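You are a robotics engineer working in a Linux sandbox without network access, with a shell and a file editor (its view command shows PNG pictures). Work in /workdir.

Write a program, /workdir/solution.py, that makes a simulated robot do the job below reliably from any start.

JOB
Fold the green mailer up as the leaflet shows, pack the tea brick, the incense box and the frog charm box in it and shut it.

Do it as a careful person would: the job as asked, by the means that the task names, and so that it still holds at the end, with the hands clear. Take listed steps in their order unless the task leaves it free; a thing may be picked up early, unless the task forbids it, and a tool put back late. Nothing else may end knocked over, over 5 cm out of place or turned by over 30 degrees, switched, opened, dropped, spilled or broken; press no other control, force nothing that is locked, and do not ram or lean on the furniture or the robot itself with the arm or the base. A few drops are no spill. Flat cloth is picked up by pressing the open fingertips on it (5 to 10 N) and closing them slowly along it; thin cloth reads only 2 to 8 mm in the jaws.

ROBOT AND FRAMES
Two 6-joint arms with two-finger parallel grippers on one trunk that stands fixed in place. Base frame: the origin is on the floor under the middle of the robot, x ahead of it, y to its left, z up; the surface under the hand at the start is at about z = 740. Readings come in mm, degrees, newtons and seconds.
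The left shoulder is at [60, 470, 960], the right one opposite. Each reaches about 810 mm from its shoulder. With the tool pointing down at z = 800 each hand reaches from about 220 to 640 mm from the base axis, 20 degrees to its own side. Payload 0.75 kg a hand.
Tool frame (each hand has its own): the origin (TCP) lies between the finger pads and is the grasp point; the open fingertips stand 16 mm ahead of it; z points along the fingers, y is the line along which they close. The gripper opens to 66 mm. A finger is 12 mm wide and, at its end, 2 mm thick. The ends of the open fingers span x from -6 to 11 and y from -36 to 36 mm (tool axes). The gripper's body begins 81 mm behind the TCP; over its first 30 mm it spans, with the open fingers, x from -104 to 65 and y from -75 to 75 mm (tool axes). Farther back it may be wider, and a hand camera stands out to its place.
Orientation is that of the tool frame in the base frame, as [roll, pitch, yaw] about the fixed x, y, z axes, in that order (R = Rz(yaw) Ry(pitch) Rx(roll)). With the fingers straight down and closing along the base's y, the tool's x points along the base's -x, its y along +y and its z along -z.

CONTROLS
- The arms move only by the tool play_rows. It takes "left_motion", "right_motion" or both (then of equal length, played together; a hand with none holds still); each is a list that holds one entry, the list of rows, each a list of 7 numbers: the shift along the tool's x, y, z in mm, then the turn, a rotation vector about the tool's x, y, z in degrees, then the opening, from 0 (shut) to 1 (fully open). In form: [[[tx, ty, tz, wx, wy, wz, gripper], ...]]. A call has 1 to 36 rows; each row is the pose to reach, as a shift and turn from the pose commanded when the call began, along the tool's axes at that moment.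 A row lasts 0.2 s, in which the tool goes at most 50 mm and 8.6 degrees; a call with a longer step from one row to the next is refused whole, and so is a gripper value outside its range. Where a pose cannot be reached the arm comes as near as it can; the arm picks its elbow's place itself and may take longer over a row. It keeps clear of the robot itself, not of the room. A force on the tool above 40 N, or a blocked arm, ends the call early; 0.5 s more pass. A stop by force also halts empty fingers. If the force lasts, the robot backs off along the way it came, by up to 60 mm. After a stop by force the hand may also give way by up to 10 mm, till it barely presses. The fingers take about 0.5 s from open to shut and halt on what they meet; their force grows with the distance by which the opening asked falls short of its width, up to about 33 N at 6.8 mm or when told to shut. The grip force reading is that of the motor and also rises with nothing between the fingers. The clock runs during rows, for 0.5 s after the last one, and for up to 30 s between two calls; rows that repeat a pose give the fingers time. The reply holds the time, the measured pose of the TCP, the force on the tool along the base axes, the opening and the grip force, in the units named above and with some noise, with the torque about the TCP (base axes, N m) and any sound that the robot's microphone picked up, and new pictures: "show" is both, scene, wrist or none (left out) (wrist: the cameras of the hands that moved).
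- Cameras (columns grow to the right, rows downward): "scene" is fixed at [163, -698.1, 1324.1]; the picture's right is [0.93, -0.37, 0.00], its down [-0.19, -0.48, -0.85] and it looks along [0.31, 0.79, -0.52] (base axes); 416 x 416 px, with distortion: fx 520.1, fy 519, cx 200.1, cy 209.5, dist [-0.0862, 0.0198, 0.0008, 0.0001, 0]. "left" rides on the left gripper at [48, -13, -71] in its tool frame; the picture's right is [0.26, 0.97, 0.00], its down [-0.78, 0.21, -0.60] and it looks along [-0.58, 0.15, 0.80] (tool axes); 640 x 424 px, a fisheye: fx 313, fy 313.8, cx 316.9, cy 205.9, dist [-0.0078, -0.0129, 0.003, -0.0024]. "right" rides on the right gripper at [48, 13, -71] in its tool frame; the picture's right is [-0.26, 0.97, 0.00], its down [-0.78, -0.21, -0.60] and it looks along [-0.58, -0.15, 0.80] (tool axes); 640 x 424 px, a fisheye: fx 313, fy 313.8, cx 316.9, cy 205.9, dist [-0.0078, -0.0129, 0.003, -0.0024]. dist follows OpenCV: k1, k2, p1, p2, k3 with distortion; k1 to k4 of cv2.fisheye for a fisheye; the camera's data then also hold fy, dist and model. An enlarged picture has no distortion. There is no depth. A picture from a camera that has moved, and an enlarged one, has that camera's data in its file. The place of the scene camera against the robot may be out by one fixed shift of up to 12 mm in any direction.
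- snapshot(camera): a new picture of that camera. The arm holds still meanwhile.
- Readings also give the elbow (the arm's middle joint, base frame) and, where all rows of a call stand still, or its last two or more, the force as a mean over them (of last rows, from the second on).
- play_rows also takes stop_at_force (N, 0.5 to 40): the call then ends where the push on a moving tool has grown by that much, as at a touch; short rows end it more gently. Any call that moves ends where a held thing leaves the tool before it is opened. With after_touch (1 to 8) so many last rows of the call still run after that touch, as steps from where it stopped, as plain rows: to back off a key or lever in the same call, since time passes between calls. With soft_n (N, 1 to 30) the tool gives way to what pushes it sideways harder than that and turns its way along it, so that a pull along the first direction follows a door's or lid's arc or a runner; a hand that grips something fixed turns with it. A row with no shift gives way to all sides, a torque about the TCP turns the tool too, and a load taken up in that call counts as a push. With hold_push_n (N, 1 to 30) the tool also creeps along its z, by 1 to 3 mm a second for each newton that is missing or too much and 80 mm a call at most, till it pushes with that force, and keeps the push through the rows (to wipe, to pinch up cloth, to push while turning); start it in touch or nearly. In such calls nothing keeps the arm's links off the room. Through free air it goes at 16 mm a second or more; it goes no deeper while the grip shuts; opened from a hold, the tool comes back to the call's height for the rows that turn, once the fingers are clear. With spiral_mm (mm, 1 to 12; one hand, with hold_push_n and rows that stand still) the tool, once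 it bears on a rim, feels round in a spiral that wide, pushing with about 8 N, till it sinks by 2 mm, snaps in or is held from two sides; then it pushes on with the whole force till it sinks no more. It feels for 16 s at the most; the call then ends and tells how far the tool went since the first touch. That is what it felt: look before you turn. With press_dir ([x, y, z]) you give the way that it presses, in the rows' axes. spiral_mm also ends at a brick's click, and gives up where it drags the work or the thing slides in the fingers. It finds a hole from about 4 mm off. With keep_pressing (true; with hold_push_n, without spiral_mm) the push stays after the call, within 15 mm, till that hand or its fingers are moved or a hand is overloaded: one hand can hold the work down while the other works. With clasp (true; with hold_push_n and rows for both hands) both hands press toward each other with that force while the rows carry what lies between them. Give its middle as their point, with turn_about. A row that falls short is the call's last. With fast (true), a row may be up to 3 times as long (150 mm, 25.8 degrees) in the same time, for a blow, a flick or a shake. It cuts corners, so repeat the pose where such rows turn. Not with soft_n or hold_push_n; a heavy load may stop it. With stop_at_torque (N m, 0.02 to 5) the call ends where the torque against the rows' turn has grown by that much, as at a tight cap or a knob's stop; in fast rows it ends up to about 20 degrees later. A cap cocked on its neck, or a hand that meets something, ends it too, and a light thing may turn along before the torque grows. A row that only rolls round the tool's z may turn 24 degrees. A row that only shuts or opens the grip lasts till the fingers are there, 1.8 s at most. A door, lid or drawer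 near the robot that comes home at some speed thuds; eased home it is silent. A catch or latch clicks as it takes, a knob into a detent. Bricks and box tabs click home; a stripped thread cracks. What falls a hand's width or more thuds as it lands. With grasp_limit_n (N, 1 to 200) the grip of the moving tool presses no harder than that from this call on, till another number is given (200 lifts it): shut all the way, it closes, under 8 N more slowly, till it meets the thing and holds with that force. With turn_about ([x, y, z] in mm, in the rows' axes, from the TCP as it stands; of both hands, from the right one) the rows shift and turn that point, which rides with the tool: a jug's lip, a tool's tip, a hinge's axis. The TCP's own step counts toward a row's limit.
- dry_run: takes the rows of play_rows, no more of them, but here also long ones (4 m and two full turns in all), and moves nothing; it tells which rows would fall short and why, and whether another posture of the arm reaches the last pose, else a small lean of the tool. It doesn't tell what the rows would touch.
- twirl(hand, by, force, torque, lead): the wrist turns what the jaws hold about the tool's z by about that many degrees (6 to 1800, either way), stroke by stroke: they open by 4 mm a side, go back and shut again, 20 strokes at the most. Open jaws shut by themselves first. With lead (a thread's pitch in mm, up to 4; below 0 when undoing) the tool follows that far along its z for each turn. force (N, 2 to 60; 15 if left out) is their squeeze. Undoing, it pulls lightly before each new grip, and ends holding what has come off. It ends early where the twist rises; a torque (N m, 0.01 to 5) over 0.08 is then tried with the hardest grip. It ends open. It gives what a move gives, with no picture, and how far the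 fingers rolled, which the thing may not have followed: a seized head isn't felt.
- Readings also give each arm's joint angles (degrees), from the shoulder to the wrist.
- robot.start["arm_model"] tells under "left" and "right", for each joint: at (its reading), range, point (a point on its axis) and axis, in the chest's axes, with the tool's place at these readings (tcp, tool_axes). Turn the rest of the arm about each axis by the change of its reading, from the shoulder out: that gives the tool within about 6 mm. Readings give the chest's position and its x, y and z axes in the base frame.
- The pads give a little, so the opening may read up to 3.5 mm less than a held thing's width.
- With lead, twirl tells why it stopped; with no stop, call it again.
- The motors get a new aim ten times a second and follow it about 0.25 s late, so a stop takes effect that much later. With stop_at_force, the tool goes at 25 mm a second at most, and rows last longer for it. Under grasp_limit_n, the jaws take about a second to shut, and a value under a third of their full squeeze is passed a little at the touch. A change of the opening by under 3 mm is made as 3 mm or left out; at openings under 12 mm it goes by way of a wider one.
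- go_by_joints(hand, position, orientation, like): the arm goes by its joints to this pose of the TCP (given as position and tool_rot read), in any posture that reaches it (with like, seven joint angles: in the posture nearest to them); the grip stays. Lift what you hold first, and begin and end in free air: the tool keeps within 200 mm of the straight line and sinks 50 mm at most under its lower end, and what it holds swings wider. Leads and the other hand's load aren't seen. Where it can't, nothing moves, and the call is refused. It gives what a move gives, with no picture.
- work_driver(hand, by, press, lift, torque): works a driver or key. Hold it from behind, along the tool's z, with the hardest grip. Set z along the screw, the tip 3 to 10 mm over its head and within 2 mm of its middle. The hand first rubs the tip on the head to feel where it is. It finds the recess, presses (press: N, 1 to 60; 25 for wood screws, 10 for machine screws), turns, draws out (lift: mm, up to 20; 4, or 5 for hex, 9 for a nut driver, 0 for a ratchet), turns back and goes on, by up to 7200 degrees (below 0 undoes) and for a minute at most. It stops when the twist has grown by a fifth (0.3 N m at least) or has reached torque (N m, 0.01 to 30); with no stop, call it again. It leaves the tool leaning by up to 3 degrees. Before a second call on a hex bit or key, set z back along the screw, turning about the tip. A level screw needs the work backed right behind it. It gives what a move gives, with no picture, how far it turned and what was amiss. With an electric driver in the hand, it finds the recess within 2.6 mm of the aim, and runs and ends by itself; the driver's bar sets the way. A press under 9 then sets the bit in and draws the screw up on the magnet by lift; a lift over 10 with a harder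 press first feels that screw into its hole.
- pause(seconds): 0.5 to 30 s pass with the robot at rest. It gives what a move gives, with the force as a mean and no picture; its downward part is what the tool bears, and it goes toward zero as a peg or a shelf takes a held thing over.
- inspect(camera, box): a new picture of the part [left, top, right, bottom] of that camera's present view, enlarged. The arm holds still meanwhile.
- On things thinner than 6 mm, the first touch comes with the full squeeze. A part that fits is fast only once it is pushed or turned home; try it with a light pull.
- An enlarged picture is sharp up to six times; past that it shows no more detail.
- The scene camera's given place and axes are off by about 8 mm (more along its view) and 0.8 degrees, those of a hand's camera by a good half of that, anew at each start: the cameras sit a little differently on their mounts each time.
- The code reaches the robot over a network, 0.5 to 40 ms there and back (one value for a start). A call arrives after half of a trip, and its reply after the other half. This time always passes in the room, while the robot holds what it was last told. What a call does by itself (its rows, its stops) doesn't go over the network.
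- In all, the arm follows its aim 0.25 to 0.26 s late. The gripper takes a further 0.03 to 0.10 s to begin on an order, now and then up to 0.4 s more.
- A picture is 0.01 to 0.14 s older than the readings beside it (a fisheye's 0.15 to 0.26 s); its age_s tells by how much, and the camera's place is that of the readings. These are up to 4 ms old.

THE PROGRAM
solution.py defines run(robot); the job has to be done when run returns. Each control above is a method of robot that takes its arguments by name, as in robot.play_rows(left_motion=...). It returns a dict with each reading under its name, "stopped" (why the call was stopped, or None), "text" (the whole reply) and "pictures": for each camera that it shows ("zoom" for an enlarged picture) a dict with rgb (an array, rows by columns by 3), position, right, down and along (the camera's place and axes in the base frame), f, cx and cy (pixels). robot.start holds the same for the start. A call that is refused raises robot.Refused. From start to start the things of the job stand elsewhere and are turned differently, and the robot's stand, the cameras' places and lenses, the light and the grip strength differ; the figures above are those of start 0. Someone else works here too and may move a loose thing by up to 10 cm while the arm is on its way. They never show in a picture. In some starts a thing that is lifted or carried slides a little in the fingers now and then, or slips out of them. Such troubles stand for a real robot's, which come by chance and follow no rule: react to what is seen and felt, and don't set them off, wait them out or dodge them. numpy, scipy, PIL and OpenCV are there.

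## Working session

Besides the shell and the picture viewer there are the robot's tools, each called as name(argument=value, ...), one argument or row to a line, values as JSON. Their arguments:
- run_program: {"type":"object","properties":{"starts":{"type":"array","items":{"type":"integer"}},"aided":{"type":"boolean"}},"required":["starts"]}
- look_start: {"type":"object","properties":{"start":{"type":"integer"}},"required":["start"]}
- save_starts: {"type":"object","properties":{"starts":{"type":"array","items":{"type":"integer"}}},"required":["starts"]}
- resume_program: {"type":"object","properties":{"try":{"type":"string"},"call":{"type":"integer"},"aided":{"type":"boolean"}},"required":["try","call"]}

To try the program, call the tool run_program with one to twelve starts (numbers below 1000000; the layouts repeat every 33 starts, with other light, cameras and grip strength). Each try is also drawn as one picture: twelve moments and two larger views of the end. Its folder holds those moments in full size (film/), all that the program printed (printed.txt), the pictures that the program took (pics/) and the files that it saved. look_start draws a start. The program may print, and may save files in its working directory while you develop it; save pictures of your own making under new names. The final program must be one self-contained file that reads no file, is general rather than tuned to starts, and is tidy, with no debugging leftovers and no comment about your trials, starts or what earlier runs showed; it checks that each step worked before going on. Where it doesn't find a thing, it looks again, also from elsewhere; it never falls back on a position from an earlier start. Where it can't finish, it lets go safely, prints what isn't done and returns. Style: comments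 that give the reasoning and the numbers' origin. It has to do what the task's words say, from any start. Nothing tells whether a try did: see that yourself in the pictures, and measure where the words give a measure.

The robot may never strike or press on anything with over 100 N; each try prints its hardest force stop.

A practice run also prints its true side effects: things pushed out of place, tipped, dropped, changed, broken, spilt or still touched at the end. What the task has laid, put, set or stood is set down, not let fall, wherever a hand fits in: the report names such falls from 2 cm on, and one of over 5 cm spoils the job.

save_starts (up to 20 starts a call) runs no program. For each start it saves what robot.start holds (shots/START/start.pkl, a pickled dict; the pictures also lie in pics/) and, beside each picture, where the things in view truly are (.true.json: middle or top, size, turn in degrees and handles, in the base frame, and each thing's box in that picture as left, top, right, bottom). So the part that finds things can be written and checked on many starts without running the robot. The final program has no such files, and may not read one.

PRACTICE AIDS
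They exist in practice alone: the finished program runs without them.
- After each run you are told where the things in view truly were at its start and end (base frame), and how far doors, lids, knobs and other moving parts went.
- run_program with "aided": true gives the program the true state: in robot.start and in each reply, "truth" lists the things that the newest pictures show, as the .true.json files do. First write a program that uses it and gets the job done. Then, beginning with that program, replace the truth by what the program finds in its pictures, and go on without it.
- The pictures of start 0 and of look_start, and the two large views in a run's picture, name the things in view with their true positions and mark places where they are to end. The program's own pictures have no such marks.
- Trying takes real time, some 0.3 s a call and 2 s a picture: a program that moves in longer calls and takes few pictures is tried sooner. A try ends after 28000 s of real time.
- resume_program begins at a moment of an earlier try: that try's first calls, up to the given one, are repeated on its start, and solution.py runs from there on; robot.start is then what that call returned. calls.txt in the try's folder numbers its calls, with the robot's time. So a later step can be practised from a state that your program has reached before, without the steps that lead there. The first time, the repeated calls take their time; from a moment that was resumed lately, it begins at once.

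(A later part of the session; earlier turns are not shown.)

```bash
cd /workdir; python3 tmp/dump.py 051 250 283; cat dev/env2.py; python3 - <<'E'
import pickle
L=pickle.load(open('/workdir/runs/051_start22/log.pkl','rb'))
for d in L:
    T={t['name'].replace('green mailer ',''):t for t in d.get('truth') or []}
    if T: print(d['n'],{k:round(t['now'],1) for k,t in T.items() if k in('left outer wall','left wall top','left inner wall')})
E
```

```text
250 start ([383.0, 6.0, 741.0], 0.0)
251 inspect ([383.0, 6.0, 741.0], 0.0)
252 579 [ 23 158 112] miss [ 0.1 -1.1  2.3] gap 66 F [ 0  1 -2] | [12  8  6] miss [-0.6 -1.2 -1.2] gap 0 F [ 3  5 -1]
253 582 [ 23 158 112] miss [ 0.1 -1.1  2.7] gap 66 F [0 0 0] | [12  8 66] miss [2.  0.5 3.4] gap 0 F [ 0  0 -1]
254 587 [ 20 301 265] miss [ 0.6 -0.3  1.8] gap 66 F [ 3 -1  2] | [12  8 66] miss [1.9 0.7 3.6] gap 0 F [ 0  1 -1]
255 591 [ 20 301 265] miss [ 0.3 -0.2  1.3] gap 66 F [3 0 2] | [ 10 -20  53] miss [1.4 1.2 1.5] gap 0 F [2 2 0]
256 593 [ 20 301 265] miss [ 0.3 -0.3  1.3] gap 66 F [1 0 0] | [ 10 -20  15] miss [-0.9 -0.8 -1.2] gap 0 F [ 1  0 -1]
257 595 [ 20 301 265] miss [ 0.2 -0.3  1.4] gap 66 F [ 0 -1  0] | [ 10 -20   3] miss [2.2 1.8 3.3] gap 0 F [3 3 1]
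258 597 [ 20 301 265] miss [ 0.2 -0.4  1.5] gap 66 F [0 1 0] | [ 12 -18   6] miss [ 0.1 -0.5 -0.5] gap 0 F [ 3  4 18]
259 598 [ 20 301 265] miss [ 0.2 -0.4  1.7] gap 66 F [1 0 0] | [ 12 -18   6] miss [ 0.3 -0.6 -0.5] gap 0 F [ 3  3 24]
260 606 [ 22 194  71] miss [ 0.  -1.2 -0.6] gap 66 F [-5  3  1] | [ 12 -18   6] miss [ 0.3 -0.6 -0.7] gap 0 F [ 2  2 27]
261 607 [ 22 194  71] miss [-0.1 -1.1 -0.6] gap 66 F [-1  0  0] | [ 12 -18   6] miss [ 0.3 -0.6 -0.7] gap 0 F [ 1  2 27]
262 612 [ 22 145  81] miss [0.3 0.5 2.1] gap 66 F [-2  2 -2] | [ 12 -18   6] miss [ 0.3 -0.6 -0.7] gap 0 F [ 1  2 26]
263 inspect ([385.0, 9.0, 741.0], 0.0)
264 616 [ 22  40 106] miss [ 0.6  0.4 -1.2] gap 33 F [-4  4 -2] | [ 12 -18   6] miss [ 0.2 -0.6 -0.7] gap 0 F [ 2  1 26]
265 inspect ([385.0, 9.0, 741.0], 0.0)
266 621 [ 22 146 153] miss [ 1.7 -0.1  2.4] gap 66 F [2 0 1] | [ 12 -18   6] miss [ 0.2 -0.6 -0.7] gap 0 F [ 1  2 27]
267 inspect ([385.0, 9.0, 741.0], 0.0)
268 inspect ([385.0, 9.0, 741.0], 0.0)
269 623 [ 19 143 153] miss [ 1.5 -0.3  2.5] gap 66 F [ 0 -1  0] | [ 10 -21   6] miss [-0.1 -0.4 -0.1] gap 0 F [2 5 1]
270 625 [ 19 143 153] miss [ 1.4 -0.4  2.6] gap 66 F [1 0 0] | [ 10 -21  66] miss [ 1.7 -0.4  2.7] gap 0 F [1 1 1]
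271 633 [ 16 298 265] miss [87.1 13.8 17.8] gap 66 F [ 4 -2  0] | [ 10 -21  66] miss [1.5 0.1 2.9] gap 0 F [1 0 1]
272 635 [ 16 298 265] miss [ 2.5 -0.2  2.9] gap 66 F [ 3 -1  2] | [ 10 -21  66] miss [1.5 0.2 3. ] gap 0 F [-1  0  0]
273 644 [ 16 298 265] miss [ 1.7 -0.2  2.1] gap 66 F [ 1 -1  0] | [  0 -60  53] miss [-1.9  7.8 46.1] gap 0 F [ 0 -1 -3]
274 647 [ 16 298 265] miss [ 1.4 -0.3  1.9] gap 66 F [2 0 0] | [  0 -60  53] miss [-2.2 -2.4  1.8] gap 0 F [-3 -4 -1]
275 649 [ 16 298 265] miss [ 1.3 -0.3  1.9] gap 66 F [ 1 -1  0] | [  0 -60  15] miss [ 0.5 -0.3 -0.2] gap 0 F [ 0 -1 -1]
276 651 [ 16 298 265] miss [ 1.3 -0.3  2. ] gap 66 F [ 0 -1  0] | [  0 -60   3] miss [1.2 0.8 3.6] gap 0 F [-3 -5 -1]
277 652 [ 16 298 265] miss [ 1.2 -0.4  2. ] gap 66 F [2 0 0] | [  1 -59   7] miss [-0.5 -1.3 -2.2] gap 0 F [ 1  0 18]
278 654 [ 16 298 265] miss [ 1.3 -0.3  2. ] gap 66 F [1 0 0] | [  1 -59   7] miss [-0.4 -1.4 -2.3] gap 0 F [ 3  4 26]
279 659 [  1 262  14] miss [ 0.8 -0.4  1.9] gap 66 F [0 0 0] | [  1 -59   7] miss [-0.5 -1.4 -2.3] gap 0 F [ 3  2 26]
280 661 [ 2 88 92] miss [  0.7 173.8 -84.3] gap 66 F [-5  2 10] | [  1 -59   7] miss [-0.6 -1.6 -2.3] gap 0 F [-3 -3  7]
281 go_by_joints ([385.0, 8.0, 741.0], -1.0)
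282 go_by_joints ([385.0, 8.0, 741.0], -1.0)
283 inspect ([385.0, 8.0, 741.0], -1.0)
import pickle,glob
open('/workdir/tmp/all2.py','w').write(''.join(open(f).read() for f in sorted(glob.glob('/workdir/src/[a-y]_*.py'))+['/workdir/src/z_dev.py']))
exec(compile(open('/workdir/tmp/all2.py').read(),'/workdir/tmp/all2.py','exec'))
def load(run): return pickle.load(open(sorted(glob.glob(f'/workdir/runs/{run}*'))[-1]+'/log.pkl','rb'))
def sheet(ims,cols,out='/workdir/tmp/s.png'):
    ims=list(ims)
    while len(ims)%cols: ims.append(ims[0]*0)
    Image.fromarray(np.vstack([np.hstack(ims[i:i+cols]) for i in range(0,len(ims),cols)])).save(out)
250 {'left inner wall': 13.7, 'left outer wall': 1.3, 'left wall top': 9.9}
251 {'left inner wall': 13.7, 'left outer wall': 1.3, 'left wall top': 9.9}
252 {'left inner wall': 13.7, 'left outer wall': 1.3, 'left wall top': 9.9}
253 {'left inner wall': 13.7, 'left wall top': 9.9, 'left outer wall': 1.3}
254 {'left outer wall': 1.3}
255 {'left outer wall': 1.3}
256 {'left outer wall': 1.3}
257 {'left outer wall': 1.5}
258 {'left outer wall': 1.5}
259 {'left outer wall': 1.5}
260 {'left inner wall': 13.7, 'left wall top': 9.9, 'left outer wall': 1.5}
261 {'left inner wall': 13.7, 'left wall top': 9.9, 'left outer wall': 1.5}
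262 {'left inner wall': 9.7, 'left wall top': 6.9, 'left outer wall': 1.3}
263 {'left inner wall': 9.7, 'left wall top': 6.9, 'left outer wall': 1.3}
264 {}
265 {}
266 {'left outer wall': 1.3}
267 {'left outer wall': 1.3}
268 {'left outer wall': 1.3}
269 {'left outer wall': 1.3}
270 {}
271 {}
272 {}
273 {}
274 {}
275 {}
276 {}
277 {}
278 {}
279 {'left inner wall': 10.0, 'left wall top': 7.0, 'left outer wall': 1.3}
280 {'left inner wall': 9.9, 'left wall top': 4.5, 'left outer wall': -0.0}
281 {'left inner wall': 9.8, 'left wall top': 4.5, 'left outer wall': -0.0}
282 {'left inner wall': 9.8, 'left wall top': 4.5, 'left outer wall': -0.0}
283 {'left inner wall': 9.8, 'left wall top': 4.5, 'left outer wall': -0.0}
```

```bash
cd /workdir/src; python3 - <<'E'
s=open('g_fold.py').read()
s=s.replace("            start = poses[0].moved(12 * Y)\n            away","            start = poses[0].moved(22 * Y)\n            away")
open('g_fold.py','w').write(s)
E
ST=050/curl ./mk.sh t3.py
```

```text
050_start22 ['curl 250']
```

resume_program(
  try="050_start22",
  call=250,
  aided=true,
)

```text
start 22: the program ran to its end; ended at 682 s after 50 calls; force stops 0; side effects: post box is still touched; picture: runs/052_start22/film.png
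truly, at the start (base frame, mm): green mailer middle [340.0, 6.0, 741.0], turned -85.0 degrees; tea brick middle [444.0, 275.0, 748.0], turned 142.0 degrees; green mailer inside top [344.0, 7.0, 743.0], turned -85.0 degrees; incense box middle [358.0, -316.0, 748.0], turned 128.0 degrees; frog charm box middle [476.0, -252.0, 748.0], turned 73.0 degrees; green mailer left back ear middle [413.0, 120.0, 741.0], turned to 0.0 degrees (shut 90.0, open 0.0); green mailer left outer wall middle [329.0, 128.0, 741.0], turned to -0.0 degrees (shut 90.0, open 0.0); green mailer left wall top middle [326.0, 164.0, 741.0], turned to -0.0 degrees (shut 90.0, open 0.0); green mailer left inner wall middle [323.0, 200.0, 741.0], turned to -0.0 degrees (shut 90.0, open 0.0); green mailer left lid wing middle [496.0, 122.0, 741.0], turned to 0.0 degrees (shut 90.0, open 0.0); green mailer back wall middle [424.0, 14.0, 741.0], turned to -0.0 degrees (shut 90.0, open 0.0); green mailer left front ear middle [248.0, 106.0, 741.0], turned to -0.0 degrees (shut 90.0, open 0.0); green mailer lid middle [506.0, 21.0, 741.0], turned to -0.0 degrees (shut 90.0, open 0.0); green mailer front wall middle [257.0, -1.0, 741.0], turned to 0.0 degrees (shut 90.0, open 0.0); green mailer right inner wall middle [358.0, -188.0, 741.0], turned to -0.0 degrees (shut 90.0, open 0.0); green mailer tuck flap middle [584.0, 28.0, 741.0], turned to -0.0 degrees (shut 90.0, open 0.0)
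truly, at the end (base frame, mm): green mailer middle [385.0, 8.0, 741.0], turned -90.0 degrees; tea brick middle [444.0, 275.0, 748.0], turned 142.0 degrees; green mailer inside top [389.0, 8.0, 743.0], turned -90.0 degrees; incense box middle [358.0, -316.0, 748.0], turned 128.0 degrees; frog charm box middle [476.0, -252.0, 748.0], turned 73.0 degrees; green mailer left outer wall middle [386.0, 125.0, 759.0], turned to 31.5 degrees (shut 90.0, open 0.0); green mailer left front ear middle [339.0, 104.0, 779.0], turned to 61.2 degrees (shut 90.0, open 0.0); green mailer left back ear middle [431.0, 101.0, 779.0], turned to 66.8 degrees (shut 90.0, open 0.0); green mailer left wall top middle [386.0, 156.0, 779.0], turned to 10.5 degrees (shut 90.0, open 0.0); green mailer right outer wall middle [384.0, -114.0, 742.0], turned to 0.0 degrees (shut 90.0, open 0.0); green mailer right front ear middle [319.0, -99.0, 770.0], turned to -1.2 degrees (shut 90.0, open 0.0); green mailer right back ear middle [448.0, -100.0, 770.0], turned to -1.2 degrees (shut 90.0, open 0.0); green mailer left inner wall middle [386.0, 172.0, 811.0], turned to 23.0 degrees (shut 90.0, open 0.0); green mailer front wall middle [320.0, 8.0, 771.0], turned to 64.1 degrees (shut 90.0, open 0.0); green mailer back wall middle [450.0, 7.0, 772.0], turned to 64.9 degrees (shut 90.0, open 0.0); green mailer right wall top middle [383.0, -151.0, 742.0], turned to 0.3 degrees (shut 90.0, open 0.0)
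truly, parts that move: green mailer left back ear turns from 90 (shut) to 0 (open) degrees: 0 at the start, 0 to 88.5 on the way, 66.8 at the end; green mailer left outer wall turns from 90 (shut) to 0 (open) degrees: -0 at the start, -0 to 88.2 on the way, 31.5 at the end; green mailer left wall top turns from 90 (shut) to 0 (open) degrees: -0 at the start, -0 to 25 on the way, 10.5 at the end; green mailer left inner wall turns from 90 (shut) to 0 (open) degrees: -0 at the start, -0 to 28.5 on the way, 23 at the end; green mailer left lid wing turns from 90 (shut) to 0 (open) degrees: 0 at the start, 0 to 0.1 on the way, 0.1 at the end; green mailer back wall turns from 90 (shut) to 0 (open) degrees: -0 at the start, -0 to 66.8 on the way, 64.9 at the end; green mailer left front ear turns from 90 (shut) to 0 (open) degrees: -0 at the start, -0 to 68.2 on the way, 61.2 at the end; green mailer lid turns from 90 (shut) to 0 (open) degrees: -0 at the start, -0 to 0.3 on the way, 0.3 at the end
 25.0
   pin (10, -20) [ 0.2  0.4 -0.9]
   press [ 2.  3. 24.]
part at 22.5 147.1 80.4 miss 0.5 1.9 -0.6 F -2 1 -2 gap 66.0 0.0 | o 0.0 -0.5 -0.4 F 0 1 27 | m 384.6 8.0 -0.2 0.0 front=68.9 back=66.8 FE+=68.1 BE+=66.8 S+=20.2 T+=20.7 I+=24.0 FE-=-1.2 BE-=-1.2
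part at 22.9 40.3 108.1 miss 0.9 0.5 2.3 F -5 6 -0 gap 32.9 0.2 | o 0.0 -0.5 -0.4 F 1 0 26 | m 384.6 8.0 -0.2 0.0 front=66.9 back=64.9 BE+=88.5 S+=88.2 T+=24.9 I+=28.4 FE-=-1.2 BE-=-1.2
part at 23.1 145.2 155.6 miss 1.1 -0.8 2.4 F 1 0 -1 gap 65.9 0.0 | o 0.0 -0.5 -0.4 F 1 -0 26 | m 384.6 8.1 -0.2 0.0 front=66.9 back=64.9 FE+=68.2 BE+=66.9 T+=12.1 I+=15.3 FE-=-1.2 BE-=-1.2
   pin (0, -60) [ 0.2  0.1 -1. ]
   press [ 2.  3. 26.]
0 at 2.4 88.3 91.3 miss 0.0 0.1 -0.5 F 1 0 -1 gap 65.9 0.1 | o -0.4 -1.2 -1.8 F 2 2 25 | m 384.8 8.0 -0.4 0.0 front=66.9 back=64.9 FE+=68.2 BE+=66.9 S+=31.5 T+=10.5 I+=23.0 FE-=-1.2 BE-=-1.2
roll0 own 0,0,-1 oth -0,-1,-2 m 385 8 -0 0 | front=67 back=65 FE+=68 BE+=67 S+=32 T+=10 I+=23
1 at 1.8 79.4 68.9 miss -0.1 0.5 -0.1 F -2 2 -1 gap 65.9 0.0 | o -0.4 -1.2 -1.8 F 1 1 25 | m 384.6 8.0 -0.2 0.0 front=66.9 back=64.9 FE+=68.2 BE+=66.8 S+=31.5 T+=10.5 I+=23.0 FE-=-1.2 BE-=-1.2
roll1 own -0,0,-0 oth -0,-1,-2 m 385 8 -0 0 | front=67 back=65 FE+=68 BE+=67 S+=32 T+=10 I+=23
2 at 0.8 70.7 52.4 miss 0.8 0.1 0.9 F -1 2 -1 gap 41.8 0.0 | o -0.4 -1.2 -1.8 F 2 1 25 | m 384.6 8.0 -0.2 0.0 front=66.9 back=64.9 FE+=68.2 BE+=66.8 S+=31.5 T+=10.5 I+=23.0 FE-=-1.2 BE-=-1.2
roll2 own 1,0,1 oth -0,-1,-2 m 385 8 -0 0 | front=67 back=65 FE+=68 BE+=67 S+=32 T+=10 I+=23
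3 at 1.6 82.8 28.1 miss 1.6 -0.4 0.7 F 1 0 -1 gap 14.6 0.0 | o -0.4 -1.2 -1.8 F 2 1 24 | m 384.6 7.8 -0.3 0.0 front=66.9 back=64.9 FE+=68.2 BE+=66.8 S+=31.5 T+=10.5 I+=23.0 FE-=-1.2 BE-=-1.2
roll3 own 2,-0,1 oth -0,-1,-2 m 385 8 -0 0 | front=67 back=65 FE+=68 BE+=67 S+=32 T+=10 I+=23
4 at 1.2 82.5 28.2 miss 1.2 -0.8 0.8 F -0 -0 -2 gap 0.0 25.5 | o -0.4 -1.2 -1.8 F 2 1 24 | m 384.6 7.8 -0.3 0.0 front=66.9 back=64.9 FE+=68.2 BE+=66.8 S+=31.5 T+=10.5 I+=23.0 FE-=-1.2 BE-=-1.2
roll4 own 1,-1,1 oth -0,-1,-2 m 385 8 -0 0 | front=67 back=65 FE+=68 BE+=67 S+=32 T+=10 I+=23
5 at -1.5 85.2 20.3 miss -1.5 1.9 -7.1 F 0 -0 2 gap 0.0 25.1 | o -0.4 -1.3 -1.8 F 1 2 24 | m 384.6 7.8 -0.3 0.0 front=64.2 back=64.9 FE+=61.5 BE+=66.8 S+=31.5 T+=10.5 I+=23.0 FE-=-1.2 BE-=-1.2
roll5 own -1,2,-7 oth -0,-1,-2 m 385 8 -0 0 | front=64 back=65 FE+=62 BE+=67 S+=32 T+=10 I+=23
open own 0,2,-6 oth -0,-1,-2 m 385 8 -0 0 | front=64 back=65 FE+=61 BE+=67 S+=32 T+=10 I+=23
```

```bash
cd /workdir/src; python3 - <<'E'
s=open('z_dev.py').read()
s=s.replace("s.mailer=Mailer(*xy,p[2]+s.off[2],s.true_folds())","s.mailer=Mailer(*xy,p[2]+s.off[2],{**s.mailer.folds,**s.true_folds(1)})")
open('z_dev.py','w').write(s)
E
cat > t3.py <<'E'
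def trial(b):
    if hasattr(b,'acc'): b.expect({'front':69,'back':67,('front ear',1):68,('back ear',1):68,('top',1):10,('inner',1):14,('side',1):43})
    b.locate(); print(b.mailer.folds)
    b.roll()
E
ST=052/side ./mk.sh t3.py
```

```text
052_start22 ['side 267']
```

resume_program(
  try="052_start22",
  call=267,
  aided=true,
)

```text
start 22: the program ran to its end; ended at 680 s after 32 calls; force stops 0; side effects: post box is still touched; picture: runs/053_start22/film.png
truly, at the start (base frame, mm): green mailer middle [340.0, 6.0, 741.0], turned -85.0 degrees; tea brick middle [444.0, 275.0, 748.0], turned 142.0 degrees; green mailer inside top [344.0, 7.0, 743.0], turned -85.0 degrees; incense box middle [358.0, -316.0, 748.0], turned 128.0 degrees; frog charm box middle [476.0, -252.0, 748.0], turned 73.0 degrees; green mailer left back ear middle [413.0, 120.0, 741.0], turned to 0.0 degrees (shut 90.0, open 0.0); green mailer left outer wall middle [329.0, 128.0, 741.0], turned to -0.0 degrees (shut 90.0, open 0.0); green mailer left wall top middle [326.0, 164.0, 741.0], turned to -0.0 degrees (shut 90.0, open 0.0); green mailer left inner wall middle [323.0, 200.0, 741.0], turned to -0.0 degrees (shut 90.0, open 0.0); green mailer left lid wing middle [496.0, 122.0, 741.0], turned to 0.0 degrees (shut 90.0, open 0.0); green mailer back wall middle [424.0, 14.0, 741.0], turned to -0.0 degrees (shut 90.0, open 0.0); green mailer left front ear middle [248.0, 106.0, 741.0], turned to -0.0 degrees (shut 90.0, open 0.0); green mailer lid middle [506.0, 21.0, 741.0], turned to -0.0 degrees (shut 90.0, open 0.0); green mailer front wall middle [257.0, -1.0, 741.0], turned to 0.0 degrees (shut 90.0, open 0.0); green mailer right inner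 wall middle [358.0, -188.0, 741.0], turned to -0.0 degrees (shut 90.0, open 0.0); green mailer tuck flap middle [584.0, 28.0, 741.0], turned to -0.0 degrees (shut 90.0, open 0.0)
truly, at the end (base frame, mm): green mailer middle [385.0, 8.0, 741.0], turned -91.0 degrees; tea brick middle [444.0, 275.0, 748.0], turned 142.0 degrees; green mailer inside top [389.0, 8.0, 743.0], turned -91.0 degrees; incense box middle [358.0, -316.0, 748.0], turned 128.0 degrees; frog charm box middle [476.0, -252.0, 748.0], turned 73.0 degrees; green mailer left outer wall middle [387.0, 96.0, 775.0], turned to 89.6 degrees (shut 90.0, open 0.0); green mailer left inner wall middle [386.0, 89.0, 778.0], turned to 108.6 degrees (shut 90.0, open 0.0); green mailer left wall top middle [387.0, 93.0, 810.0], turned to 69.8 degrees (shut 90.0, open 0.0); green mailer left front ear middle [344.0, 93.0, 780.0], turned to 89.2 degrees (shut 90.0, open 0.0); green mailer left back ear middle [431.0, 92.0, 780.0], turned to 89.2 degrees (shut 90.0, open 0.0); green mailer right outer wall middle [384.0, -114.0, 742.0], turned to 0.0 degrees (shut 90.0, open 0.0); green mailer right front ear middle [320.0, -99.0, 771.0], turned to -1.2 degrees (shut 90.0, open 0.0); green mailer right back ear middle [448.0, -100.0, 770.0], turned to -1.2 degrees (shut 90.0, open 0.0); green mailer front wall middle [322.0, 8.0, 772.0], turned to 66.5 degrees (shut 90.0, open 0.0); green mailer back wall middle [450.0, 7.0, 772.0], turned to 64.7 degrees (shut 90.0, open 0.0); green mailer right wall top middle [383.0, -151.0, 742.0], turned to 0.3 degrees (shut 90.0, open 0.0)
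truly, parts that move: green mailer left back ear turns from 90 (shut) to 0 (open) degrees: 0 at the start, 0 to 90.1 on the way, 89.2 at the end; green mailer left outer wall turns from 90 (shut) to 0 (open) degrees: -0 at the start, -0 to 90.4 on the way, 89.6 at the end; green mailer left wall top turns from 90 (shut) to 0 (open) degrees: -0 at the start, -0 to 86.4 on the way, 69.8 at the end; green mailer left inner wall turns from 90 (shut) to 0 (open) degrees: -0 at the start, -0 to 111.2 on the way, 108.6 at the end; green mailer left lid wing turns from 90 (shut) to 0 (open) degrees: 0 at the start, 0 to 0.1 on the way, 0.1 at the end; green mailer back wall turns from 90 (shut) to 0 (open) degrees: -0 at the start, -0 to 66.8 on the way, 64.7 at the end; green mailer left front ear turns from 90 (shut) to 0 (open) degrees: -0 at the start, -0 to 90.1 on the way, 89.2 at the end; green mailer lid turns from 90 (shut) to 0 (open) degrees: -0 at the start, -0 to 0.3 on the way, 0.3 at the end
{'base': 0.0, 'front': 66.9, 'back': 64.9, 'lid': 0.3, 'tuck': 6.8, ('front ear', 1): 68.2, ('back ear', 1): 66.9, ('wing', 1): 0.1, ('side', 1): 43, ('top', 1): 12.1, ('inner', 1): 15.3, ('front ear', -1): -1.2, ('back ear', -1): -1.2, ('wing', -1): 0.0, ('side', -1): 0.0, ('top', -1): 0.3, ('inner', -1): -0.0}
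   pin (0, -60) [ 0.2  0.1 -1. ]
   press [ 0. -1. 24.]
0 at 3.0 88.9 91.1 miss 0.6 0.7 -0.8 F 1 0 1 gap 65.8 0.0 | o -0.5 -1.3 -1.5 F 0 -1 26 | m 384.8 8.0 -0.4 0.0 front=66.7 back=64.6 FE+=90.0 BE+=90.0 S+=90.4 T+=23.3 I+=25.4 FE-=-1.2 BE-=-1.2
roll0 own 1,1,-1 oth -0,-1,-1 m 385 8 -0 0 | front=67 back=65 FE+=90 BE+=90 S+=90 T+=23 I+=25
1 at 1.9 79.1 70.7 miss 0.0 0.1 1.8 F -2 2 0 gap 65.8 0.3 | o -0.5 -1.3 -1.5 F 0 -1 25 | m 384.8 8.0 -0.4 0.0 front=66.7 back=64.6 FE+=88.7 BE+=88.7 S+=88.5 T+=51.0 I+=34.6 FE-=-1.2 BE-=-1.2
roll1 own 0,0,2 oth -0,-1,-1 m 385 8 -0 0 | front=67 back=65 FE+=89 BE+=89 S+=88 T+=51 I+=35
2 at 1.3 69.7 54.1 miss 1.3 -0.9 2.6 F -0 -0 1 gap 41.9 0.1 | o -0.4 -1.3 -1.5 F 0 -0 25 | m 384.8 8.0 -0.4 0.0 front=66.7 back=64.6 FE+=88.9 BE+=88.9 S+=88.9 T+=86.4 I+=33.5 FE-=-1.2 BE-=-1.2
roll2 own 1,-1,3 oth -0,-1,-1 m 385 8 -0 0 | front=67 back=65 FE+=89 BE+=89 S+=89 T+=86 I+=34
3 at 3.5 79.9 35.8 miss 3.5 -3.4 8.4 F -3 2 3 gap 16.6 10.8 | o -0.4 -1.4 -1.6 F 0 -0 27 | m 384.8 8.0 -0.4 0.0 front=66.5 back=64.7 FE+=89.4 BE+=89.4 S+=89.7 T+=81.2 I+=86.2 FE-=-1.2 BE-=-1.2
roll3 own 3,-3,8 oth -0,-1,-2 m 385 8 -0 0 | front=66 back=65 FE+=89 BE+=89 S+=90 T+=81 I+=86
4 at 4.6 83.0 35.6 miss 4.6 -0.3 8.2 F -4 6 9 gap 8.5 16.8 | o -0.2 -1.7 -1.6 F -0 -0 27 | m 385.4 7.6 -0.9 0.0 front=66.5 back=64.7 FE+=90.1 BE+=90.1 S+=90.4 T+=68.8 I+=111.2 FE-=-1.2 BE-=-1.2
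roll4 own 5,-0,8 oth -0,-2,-2 m 385 8 -1 0 | front=66 back=65 FE+=90 BE+=90 S+=90 T+=69 I+=111
5 at 4.5 83.1 35.3 miss 4.5 -0.2 7.9 F -0 2 19 gap 8.6 17.2 | o -0.2 -1.7 -1.6 F 0 -0 25 | m 385.4 7.6 -0.9 0.0 front=66.5 back=64.7 FE+=90.0 BE+=90.0 S+=90.3 T+=71.9 I+=108.2 FE-=-1.2 BE-=-1.2
roll5 own 4,-0,8 oth -0,-2,-2 m 385 8 -1 0 | front=66 back=65 FE+=90 BE+=90 S+=90 T+=72 I+=108
open own 1,1,-3 oth -0,-2,-1 m 385 8 -1 0 | front=66 back=65 FE+=89 BE+=89 S+=90 T+=70 I+=109
```

```bash
cd /workdir; python3 - <<'E'
import pickle
L=pickle.load(open('/workdir/runs/053_start22/log.pkl','rb'))
print(L[-2].keys()); print(L[-2]['text'])
for d in L:
    if 'click' in d.get('text','') or 'sound' in d.get('text',''): print(d['n'],d['text'])
print([t for t in L[-1]['truth'] if 'inner' in t['name'] or t['name']=='green mailer'])
E
dev/v.sh 4 400 'v*'
```

```text
dict_keys(['stopped', 'text', 'time', 'left_position', 'left_tool_rot', 'left_wrist_force', 'left_mean force', 'left_ft_torque', 'left_finger_gap', 'left_finger_force', 'left_joint angles', 'left_elbow', 'right_position', 'right_tool_rot', 'right_wrist_force', 'right_mean force', 'right_ft_torque', 'right_finger_gap', 'right_finger_force', 'right_joint angles', 'right_elbow', "left joints allow a turn about the tool's z of", 'chest position', 'chest axes', 'truth', 'pictures', 'control', 'n', 'side', 'mailer', 'arm'])
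time: 680.5
left_position: [380.6, 91.7, 779.7]
left_tool_rot: [-178.0, -12.9, -1.8]
left_wrist_force: [-1.6, 2.8, -1.1]
left_mean force: [-1.61, 2.64, -0.95]
left_ft_torque: [-0.11, -0.07, -0.07]
left_finger_gap: 39.6
left_finger_force: 0.1
left_joint angles: [54.3, 38.8, 0.0, 88.7, -15.6, 47.3, -117.3]
left_elbow: [196.9, 280.0, 1157.0]
right_position: [383.1, -58.8, 758.1]
right_tool_rot: [171.2, -5.6, 89.1]
right_wrist_force: [-0.1, -1.6, 26.3]
right_mean force: [-0.7, -1.98, 27.08]
right_ft_torque: [-0.01, -0.11, 0.0]
right_finger_gap: 0.0
right_finger_force: 25.0
right_joint angles: [53.3, 43.7, 0.0, 83.5, -5.6, 43.3, 148.3]
right_elbow: [210.0, -269.0, 1135.9]
left joints allow a turn about the tool's z of: [50.0, -290.0]
chest position: [-0.4, 0.2, 960.0]
chest axes: [[1.0, 0.0, 0.0003], [0.0, 1.0, 0.0], [-0.0003, 0.0, 1.0]]
[{'name': 'green mailer', 'centre': [385.0, 8.0, 741.0], 'size': [176.0, 101.0, 3.0], 'yaw': -91.0, 'tilt': 0, 'foot_top_z': [740.0, 743.0]}, {'name': 'green mailer left inner wall', 'centre': [386.0, 89.0, 778.0], 'handles': [[386.0, 88.0, 753.0]], 'moves': 'turns', 'axis': [1.0, -0.01, 0.0], 'pivot': [386.0, 90.0, 811.0], 'now': 108.6, 'shut_open': [90.0, 0.0]}]
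```

View /workdir/tmp/s.png

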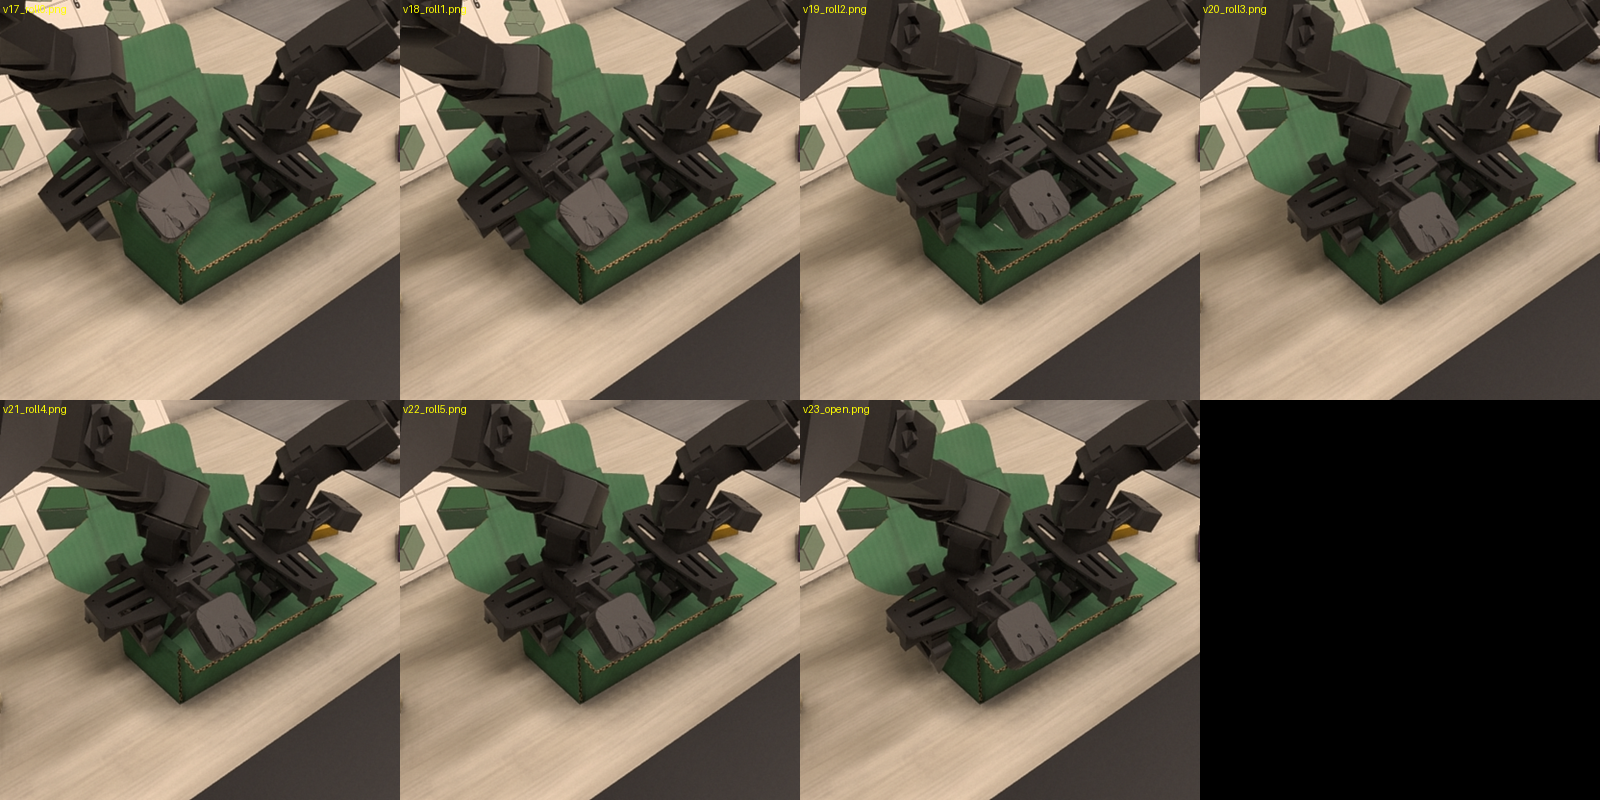

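```bash
cd /workdir/src
python3 - <<'E'
s=open('g_fold.py').read()
new='''    def shaped(self, shape):
        return self.mailer.changed({self.key(name): fold for name, fold in shape.items()})

    def poke(self, arm, moments, avoid=(), grip=0):
        """Poses of the fingertips at the moments (point, shape of the mailer), in the one stance that leaves most
        room: from the card, but for the last 25 mm of the fingers, and from deck, table and the joints' stops."""
        others = np.vstack([np.zeros((0, 3)), *avoid, *self.things.values()])
        clouds = []
        for point, shape in moments:
            cloud = self.shaped(shape).cloud()
            clouds.append(cloud[np.linalg.norm(cloud - self.mailer.origin - self.frame @ point, axis=1) > 25])
        best = (0, None)
        for lean, way, look in itertools.product((0, 15, 30, 42, 54, 66, 78), range(0, 360, 20), range(0, 360, 30)):
            axes = rz(way) @ upright(look, lean)
            poses = [Pose(point, axes, grip) for point, _ in moments]
            poses.insert(0, poses[0].moved(-50 * axes[:, 2]))
            score = 30 - lean / 30
            for pose, cloud in zip(poses[::-1], clouds[::-1] + clouds[:1]):
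                tcp, _ = at = self.to_base(pose)
                score = min(score, max(map(arm.ease, arm.postures(*at)), default=0) - lean / 30)
                if score > best[0]:
                    points = hand_points(*at, grip)
                    score = min(score, deck_distance(points), points[-len(BODY_POINTS):, 2].min() - TABLE + 5,
                                3 * hand_distance(*at, grip, cloud) - lean / 30, hand_distance(*at, grip, others) - 10)
                if score <= best[0]:
                    break
            else:
                best = (score, poses, (lean, way, look))
        if not best[1]:
            raise Trouble(f'the {arm.name} hand has no room to work')
        self.report('poke', arm.name, best[0], best[2])
        return best[1]

    def rim(self'''
s=s.replace("    def rim(self",new,1)
open('g_fold.py','w').write(s)
E
cat > t3.py <<'E'
def wallpush(b,arm,wall,y,top,avoid=()):
    way=PANELS[wall][1][0]; a0=b.fold(wall)
    mom=[(b.spot(wall,vec(way*(WALL+55),y,-2),{wall:a}),{wall:max(a,a0)}) for a in (a0-10,a0,80,top)]
    return b.poke(arm,mom,avoid)
def trial(b):
    dry=hasattr(b,'acc')
    if dry: b.expect({'front':66,'back':65,('front ear',1):89,('back ear',1):89,('top',1):70,('inner',1):109,('side',1):90})
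    else:
        b.go(b.own,*[b.aim(b.own).moved(grip=.6,push=NONE)]*3); b.lift_off(b.own,90*UP); b.peek('lifted'); b.lift_off(b.other,90*UP); b.locate(); b.show('free',cams=(b.own,))
    b.stand_back(b.own); b.stand_back(b.other); b.mark('rolled')
    back=wallpush(b,b.other,'back',-30,92)
    front=wallpush(b,b.own,'front',-10,92,[b.sweep(b.other,back)])
    b.approach(b.other,back); b.approach(b.own,front)
    b.go_both(front[1:3],back[1:3],speed=6); b.peek('touch')
    b.go_both(front[3:],back[3:],speed=4); b.peek('up'); b.show('up')
    b.go_both(front[::-1][1:],back[::-1][1:],speed=8); b.peek('off'); b.show('off')
    b.stand_back(b.other); b.mark('upright')
    top=b.poke(b.own,[(vec(0,85,z),{}) for z in (80,71)])
    b.approach(b.own,top); b.go(b.own,*top[1:],speed=4)
    for f in (10,20,30): b.go(b.own,*[top[-1].moved(push=-f*UP)]*2); b.peek(f)
    b.lift_off(b.own); b.peek('end'); b.show('end',cams=(b.own,))
E
M=385,8,0 python3 dry.py t3.py; sed -i 's/w\[0\] in("pin","look")/w[0] in("pin","look","poke")/' dry.py;  M=385,8,0 python3 dry.py t3.py; ST=053/squeezed ./mk.sh t3.py
```

```text
   poke right 13.558944131718507 (54, 180, 180)Traceback (most recent call last):
  File "/workdir/src/dry.py", line 29, in <module>
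    t=time.time(); trial(Dry()); print('cpu %.0f'%(time.time()-t))
                   ~~~~~^^^^^^^
  File "/workdir/tmp/all.py", line 1254, in trial
    front=wallpush(b,b.own,'front',-10,92,[b.sweep(b.other,back)])
  File "/workdir/tmp/all.py", line 1246, in wallpush
    return b.poke(arm,mom,avoid)
           ~~~~~~^^^^^^^^^^^^^^^
  File "/workdir/tmp/all.py", line 925, in poke
    raise Trouble(f'the {arm.name} hand has no room to work')
Trouble: the left hand has no room to work
Traceback (most recent call last):
  File "/workdir/src/dry.py", line 29, in <module>
    t=time.time(); trial(Dry()); print('cpu %.0f'%(time.time()-t))
                   ~~~~~^^^^^^^
  File "/workdir/tmp/all.py", line 1254, in trial
    front=wallpush(b,b.own,'front',-10,92,[b.sweep(b.other,back)])
  File "/workdir/tmp/all.py", line 1246, in wallpush
    return b.poke(arm,mom,avoid)
           ~~~~~~^^^^^^^^^^^^^^^
  File "/workdir/tmp/all.py", line 925, in poke
    raise Trouble(f'the {arm.name} hand has no room to work')
Trouble: the left hand has no room to work
053_start22 ['squeezed 297']
```

```bash
cd /workdir/src; python3 - <<'E'
s=open('g_fold.py').read()
s=s.replace("""            axes = rz(way) @ upright(look, lean)
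""","""            axes = rz(way) @ upright(look, lean)
            if any(axes[:, 2] @ (b - a) < .15 * norm(b - a) for (a, _), (b, _) in zip(moments, moments[1:])):
                continue
""")
open('g_fold.py','w').write(s)
E
M=385,8,0 python3 dry.py t3.py; ST=053/squeezed ./mk.sh t3.py
```

```text
Traceback (most recent call last):
  File "/workdir/src/dry.py", line 29, in <module>
    t=time.time(); trial(Dry()); print('cpu %.0f'%(time.time()-t))
                   ~~~~~^^^^^^^
  File "/workdir/tmp/all.py", line 1255, in trial
    back=wallpush(b,b.other,'back',-30,92)
  File "/workdir/tmp/all.py", line 1248, in wallpush
    return b.poke(arm,mom,avoid)
           ~~~~~~^^^^^^^^^^^^^^^
  File "/workdir/tmp/all.py", line 927, in poke
    raise Trouble(f'the {arm.name} hand has no room to work')
Trouble: the right hand has no room to work
053_start22 ['squeezed 297']
```

```bash
cd /workdir/src; cat > t3.py <<'E'
def trial(b):
    dry=hasattr(b,'acc')
    if dry: b.expect({'front':66,'back':65,('front ear',1):89,('back ear',1):89,('top',1):70,('inner',1):109,('side',1):90})
    else:
        b.go(b.own,*[b.aim(b.own).moved(push=-30*UP)]*3); b.peek('hard')
        b.go(b.own,*[b.aim(b.own).moved(push=-18*UP)]*3); b.peek('soft')
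        b.lift_off(b.other,90*UP)
    b.face(-1); b.pin=lambda *a,**k:None
    b.fold_ear('back',138); b.fold_ear('front',138)
    b.face(1); b.mark('ears2')
    for f in (10,20,30): b.go(b.own,*[b.aim(b.own).moved(push=-f*UP)]*2); b.peek(f)
    b.go(b.own,*[b.aim(b.own).moved(grip=.6,push=NONE)]*3); b.lift_off(b.own,90*UP); b.peek('lifted'); b.show('end',cams=(b.own,))
E
M=385,8,0 python3 dry.py t3.py; ST=053/squeezed ./mk.sh t3.py
```

```text
in         right ease/deck/hand/table [ 26 139  50  14]
rest       right ease/deck/hand/table [ 26 139  50  28]Traceback (most recent call last):
  File "/workdir/src/dry.py", line 29, in <module>
    t=time.time(); trial(Dry()); print('cpu %.0f'%(time.time()-t))
                   ~~~~~^^^^^^^
  File "/workdir/tmp/all.py", line 1253, in trial
    b.fold_ear('back',138); b.fold_ear('front',138)
                            ~~~~~~~~~~^^^^^^^^^^^^^
  File "/workdir/tmp/all.py", line 1070, in fold_ear
    self.approach(arm, push + leave)
    ~~~~~~~~~~~~~^^^^^^^^^^^^^^^^^^^
  File "/workdir/tmp/all.py", line 710, in approach
    self.swing(arm, rows[0][0], poses[0].grip)
    ~~~~~~~~~~^^^^^^^^^^^^^^^^^^^^^^^^^^^^^^^^
  File "/workdir/tmp/all.py", line 692, in swing
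    raise Trouble(f'no free way for the {arm.name} hand')
Trouble: no free way for the right hand
053_start22 ['squeezed 297']
```

resume_program(
  try="053_start22",
  call=297,
  aided=true,
)

```text
start 22: the program ran to its end; ended at 733 s after 26 calls; force stops 0; side effects: post box left side is still touched; post box left inner is still touched; picture: runs/054_start22/film.png
truly, at the start (base frame, mm): green mailer middle [340.0, 6.0, 741.0], turned -85.0 degrees; tea brick middle [444.0, 275.0, 748.0], turned 142.0 degrees; green mailer inside top [344.0, 7.0, 743.0], turned -85.0 degrees; incense box middle [358.0, -316.0, 748.0], turned 128.0 degrees; frog charm box middle [476.0, -252.0, 748.0], turned 73.0 degrees; green mailer left back ear middle [413.0, 120.0, 741.0], turned to 0.0 degrees (shut 90.0, open 0.0); green mailer left outer wall middle [329.0, 128.0, 741.0], turned to -0.0 degrees (shut 90.0, open 0.0); green mailer left wall top middle [326.0, 164.0, 741.0], turned to -0.0 degrees (shut 90.0, open 0.0); green mailer left inner wall middle [323.0, 200.0, 741.0], turned to -0.0 degrees (shut 90.0, open 0.0); green mailer left lid wing middle [496.0, 122.0, 741.0], turned to 0.0 degrees (shut 90.0, open 0.0); green mailer back wall middle [424.0, 14.0, 741.0], turned to -0.0 degrees (shut 90.0, open 0.0); green mailer left front ear middle [248.0, 106.0, 741.0], turned to -0.0 degrees (shut 90.0, open 0.0); green mailer lid middle [506.0, 21.0, 741.0], turned to -0.0 degrees (shut 90.0, open 0.0); green mailer front wall middle [257.0, -1.0, 741.0], turned to 0.0 degrees (shut 90.0, open 0.0); green mailer right inner wall middle [358.0, -188.0, 741.0], turned to -0.0 degrees (shut 90.0, open 0.0); green mailer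 tuck flap middle [584.0, 28.0, 741.0], turned to -0.0 degrees (shut 90.0, open 0.0)
truly, at the end (base frame, mm): green mailer middle [386.0, 7.0, 741.0], turned -90.0 degrees; tea brick middle [444.0, 275.0, 748.0], turned 142.0 degrees; green mailer inside top [390.0, 7.0, 743.0], turned -90.0 degrees; incense box middle [358.0, -316.0, 748.0], turned 128.0 degrees; frog charm box middle [476.0, -252.0, 748.0], turned 73.0 degrees; green mailer left inner wall middle [386.0, 89.0, 777.0], turned to 99.1 degrees (shut 90.0, open 0.0); green mailer left outer wall middle [386.0, 95.0, 775.0], turned to 90.0 degrees (shut 90.0, open 0.0); green mailer left wall top middle [386.0, 92.0, 809.0], turned to 81.3 degrees (shut 90.0, open 0.0); green mailer left front ear middle [344.0, 92.0, 780.0], turned to 89.5 degrees (shut 90.0, open 0.0); green mailer left back ear middle [430.0, 92.0, 780.0], turned to 89.5 degrees (shut 90.0, open 0.0); green mailer right front ear middle [341.0, -85.0, 779.0], turned to 69.7 degrees (shut 90.0, open 0.0); green mailer right wall top middle [385.0, -152.0, 742.0], turned to 0.2 degrees (shut 90.0, open 0.0); green mailer right outer wall middle [385.0, -115.0, 742.0], turned to 0.0 degrees (shut 90.0, open 0.0); green mailer right inner wall middle [384.0, -188.0, 742.0], turned to -0.0 degrees (shut 90.0, open 0.0); green mailer right back ear middle [430.0, -86.0, 779.0], turned to 70.1 degrees (shut 90.0, open 0.0); green mailer front wall middle [322.0, 7.0, 772.0], turned to 66.5 degrees (shut 90.0, open 0.0)
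truly, parts that move: green mailer left back ear turns from 90 (shut) to 0 (open) degrees: 0 at the start, 0 to 90.1 on the way, 89.5 at the end; green mailer left outer wall turns from 90 (shut) to 0 (open) degrees: -0 at the start, -0 to 90.4 on the way, 90 at the end; green mailer left wall top turns from 90 (shut) to 0 (open) degrees: -0 at the start, -0 to 86.4 on the way, 81.3 at the end; green mailer left inner wall turns from 90 (shut) to 0 (open) degrees: -0 at the start, -0 to 111.2 on the way, 99.1 at the end; green mailer left lid wing turns from 90 (shut) to 0 (open) degrees: 0 at the start, 0 to 0.1 on the way, 0.1 at the end; green mailer back wall turns from 90 (shut) to 0 (open) degrees: -0 at the start, -0 to 65 on the way, 65 at the end; green mailer left front ear turns from 90 (shut) to 0 (open) degrees: -0 at the start, -0 to 90.1 on the way, 89.5 at the end; green mailer lid turns from 90 (shut) to 0 (open) degrees: -0 at the start, -0 to 0.3 on the way, 0.2 at the end
! 298 ['heard: click']
hard at 4.5 83.5 31.7 miss 4.5 0.2 4.3 F 2 1 28 gap 8.3 31.0 | o -0.1 -1.4 -1.6 F 1 -1 25 | m 385.4 7.6 -0.9 0.0 front=66.5 back=64.7 FE+=89.4 BE+=89.4 S+=89.9 T+=80.8 I+=99.6 FE-=-1.2 BE-=-1.2
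soft at 4.4 83.4 31.6 miss 4.4 0.1 4.2 F -1 4 17 gap 8.3 31.7 | o -0.1 -1.4 -1.6 F -0 -1 25 | m 385.4 7.6 -0.9 0.0 front=66.5 back=64.7 FE+=89.4 BE+=89.4 S+=89.9 T+=80.9 I+=99.5 FE-=-1.2 BE-=-1.2
   choose (300, 0) 24.6
half at 36.8 113.3 32.2 miss 3.6 1.7 2.1 F 4 -0 0 gap 0.0 24.9 | o 4.2 0.0 4.3 F -1 -3 19 | m 385.1 7.3 -0.7 0.0 front=66.5 FE+=89.5 BE+=89.5 S+=90.0 T+=81.1 I+=99.3 BE-=52.3
in at 26.0 63.6 28.5 miss -0.8 0.9 -0.9 F -1 1 0 gap 0.0 24.7 | o 4.2 0.0 4.3 F -1 -3 19 | m 385.1 7.4 -0.7 0.0 back=65.0 FE+=89.5 BE+=89.5 S+=90.0 T+=81.1 I+=99.3 FE-=-1.2 BE-=132.7
in own -1,1,-1 oth 4,0,4 m 385 7 -1 0 | front=66 back=65 FE+=90 BE+=90 S+=90 T+=81 I+=99 BE-=133
rest own 1,1,-0 oth 4,0,4 m 385 7 -1 0 | front=66 back=65 FE+=90 BE+=90 S+=90 T+=81 I+=99 BE-=70
   choose (330, 0) 12.2
half at -34.9 113.8 27.4 miss -1.9 2.2 -2.6 F -1 2 1 gap 0.0 24.9 | o 3.9 0.4 4.4 F 1 -1 19 | m 385.6 6.9 -0.2 0.0 front=66.5 FE+=89.5 BE+=89.5 S+=90.0 T+=81.3 I+=99.1 FE-=51.3 BE-=70.2
in at -25.6 63.7 28.4 miss 1.2 1.0 -0.9 F -0 1 -0 gap 0.0 25.5 | o 3.8 0.5 4.4 F -0 -3 19 | m 385.6 7.0 -0.2 0.0 front=66.5 back=65.0 FE+=89.5 BE+=89.5 S+=90.0 T+=81.3 I+=99.1 FE-=132.2 BE-=70.2
in own 1,1,-1 oth 4,0,4 m 386 7 -0 0 | front=66 back=65 FE+=90 BE+=90 S+=90 T+=81 I+=99 FE-=132 BE-=70
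rest own 1,0,-0 oth 4,1,4 m 386 7 -0 0 | front=66 back=65 FE+=90 BE+=90 S+=90 T+=81 I+=99 FE-=70 BE-=70
FAIL 322 AttributeError("Can't get local object 'trial.<locals>.<lambda>'") ['trial:1255', 'mark:1195']
ERR own 4,-1,4 oth 1,-0,-0 m 386 7 -0 0 | front=66 back=65 FE+=90 BE+=90 S+=90 T+=81 I+=99 FE-=70 BE-=70
```

```bash
cd /workdir/src
python3 - <<'E'
s=open('g_fold.py').read()
new='''    def stand_wall(self, wall):
        """Turns a leaning wall upright by its free ear. The pull on the ear is downward, so it does not spin the box."""
        arm, ear, way = self.own, (wall + ' ear', 1), PANELS[wall][1][0]
        self.locate()
        first, splay = self.fold(wall), self.fold(ear)

        def stroke(look, lean):
            poses = []
            for angle in [first, *steps(first, 94, 4)]:
                shape = {wall: angle, ear: splay}
                across = self.placed(ear, shape)[0][:, 2]
                down = turn(lean * Y) @ -UP
                down = down - across * (down @ across)
                down, across = down / norm(down), across * look
                poses.append(Pose(self.spot(ear, vec(way * (WALL + 22), EAR + 38, CARD / 2), shape),
                                  np.c_[np.cross(across, down), across, down]))
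            return ([poses[0].moved(-70 * poses[0].axes[:, 2], grip=.5), poses[0].moved(grip=.5)], poses,
                    [poses[-1].moved(grip=.4)] * 2 + [poses[-1].moved(-60 * poses[-1].axes[:, 2], grip=.4)])
        options = {(look, lean): stroke(look, lean) for look in (1, -1) for lean in (-30, -22, -15, -8, 0, 10)}
        best = self.choose(arm, {stance: sum(parts, []) for stance, parts in options.items()},
                           [wall, ear, ('front ear', 1), ('back ear', 1)], self.obstacles(arm, PANELS))
        enter, pull, leave = options[best]
        self.approach(arm, enter + pull + leave)
        self.go(arm, *enter, pull[0], pull[0], speed=10)
        self.peek('pinch')
        self.go(arm, *pull, *[pull[-1].moved(push=-8 * UP)] * 2, speed=4)
        self.peek('pulled')
        self.go(arm, *leave, speed=10)
        self.peek('left')
        self.expect({wall: 90})

    def raise_back(self'''
s=s.replace("    def raise_back(self",new,1)
s=s.replace("def choose(self, arm, strokes, without=None):","def choose(self, arm, strokes, without=None, avoid=np.zeros((0, 3))):")
s=s.replace("hand_distance(*arm.pose(q), grip, cloud) + 12)","hand_distance(*arm.pose(q), grip, cloud) + 12,\n                           hand_distance(*arm.pose(q), grip, avoid) - 8)")
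s=s.replace("""        clouds = [self.mailer.changed({self.key(name)""","""        if getattr(self, 'nopin', 0):
            return
        clouds = [self.mailer.changed({self.key(name)""")
open('g_fold.py','w').write(s)
E
cat > t3.py <<'E'
def trial(b):
    dry=hasattr(b,'acc')
    if dry:
        b.expect({'front':66,'back':65,('front ear',1):89,('back ear',1):89,('top',1):70,('inner',1):109,('side',1):90})
        b.own.goal=b.own.q=b.rehearse(b.own,[Pose((0,83,28),turn(-12*Y)@upright(180))])[1][0][0]; b.own.grip=.1
    else:
        b.lift_off(b.other,90*UP)
    b.face(-1); b.nopin=1
    if dry: b.expect({('front ear',1):70,('back ear',1):70})
    else: b.fold_ear('back',138); b.fold_ear('front',138)
    b.mark('ears2')
    b.go(b.other,*[b.aim(b.other).moved(push=-12*UP)]*3,grasp_limit_n=8)
    b.stand_wall('back'); b.show('back'); b.stand_wall('front'); b.show('front')
    b.face(1)
    for f in (10,15,20,25,30): b.go(b.own,*[b.aim(b.own).moved(push=-f*UP)]*2); b.peek(f)
    b.go(b.own,*[b.aim(b.own).moved(grip=.6,push=NONE)]*3); b.lift_off(b.own,90*UP); b.peek('lifted'); b.show('end',cams=(b.own,)); b.mark('one')
E
sed -i 's/"pin","look","poke"/"pin","look","poke","choose"/' dry.py; M=385,8,0 python3 dry.py t3.py; ST=053/squeezed ./mk.sh t3.py
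```

```text
Traceback (most recent call last):
  File "/workdir/src/dry.py", line 29, in <module>
    t=time.time(); trial(Dry()); print('cpu %.0f'%(time.time()-t))
                   ~~~~~^^^^^^^
  File "/workdir/tmp/all.py", line 1291, in trial
    b.stand_wall('back'); b.show('back'); b.stand_wall('front'); b.show('front')
    ~~~~~~~~~~~~^^^^^^^^
  File "/workdir/tmp/all.py", line 1159, in stand_wall
    [wall, ear, ('front ear', 1), ('back ear', 1)], self.obstacles(arm, PANELS))
                                                    ~~~~~~~~~~~~~~^^^^^^^^^^^^^
  File "/workdir/tmp/all.py", line 661, in obstacles
    return np.vstack(clouds + ([self.mailer.cloud(without)] if self.mailer else []))
                                ~~~~~~~~~~~~~~~~~^^^^^^^^^
  File "/workdir/tmp/all.py", line 337, in cloud
    return np.vstack([points @ placed[name][0].T + placed[name][1] for name, points in PANEL_POINTS.items()
           ~~~~~~~~~^^^^^^^^^^^^^^^^^^^^^^^^^^^^^^^^^^^^^^^^^^^^^^^^^^^^^^^^^^^^^^^^^^^^^^^^^^^^^^^^^^^^^^^
ValueError: need at least one array to concatenate
053_start22 ['squeezed 297']
```

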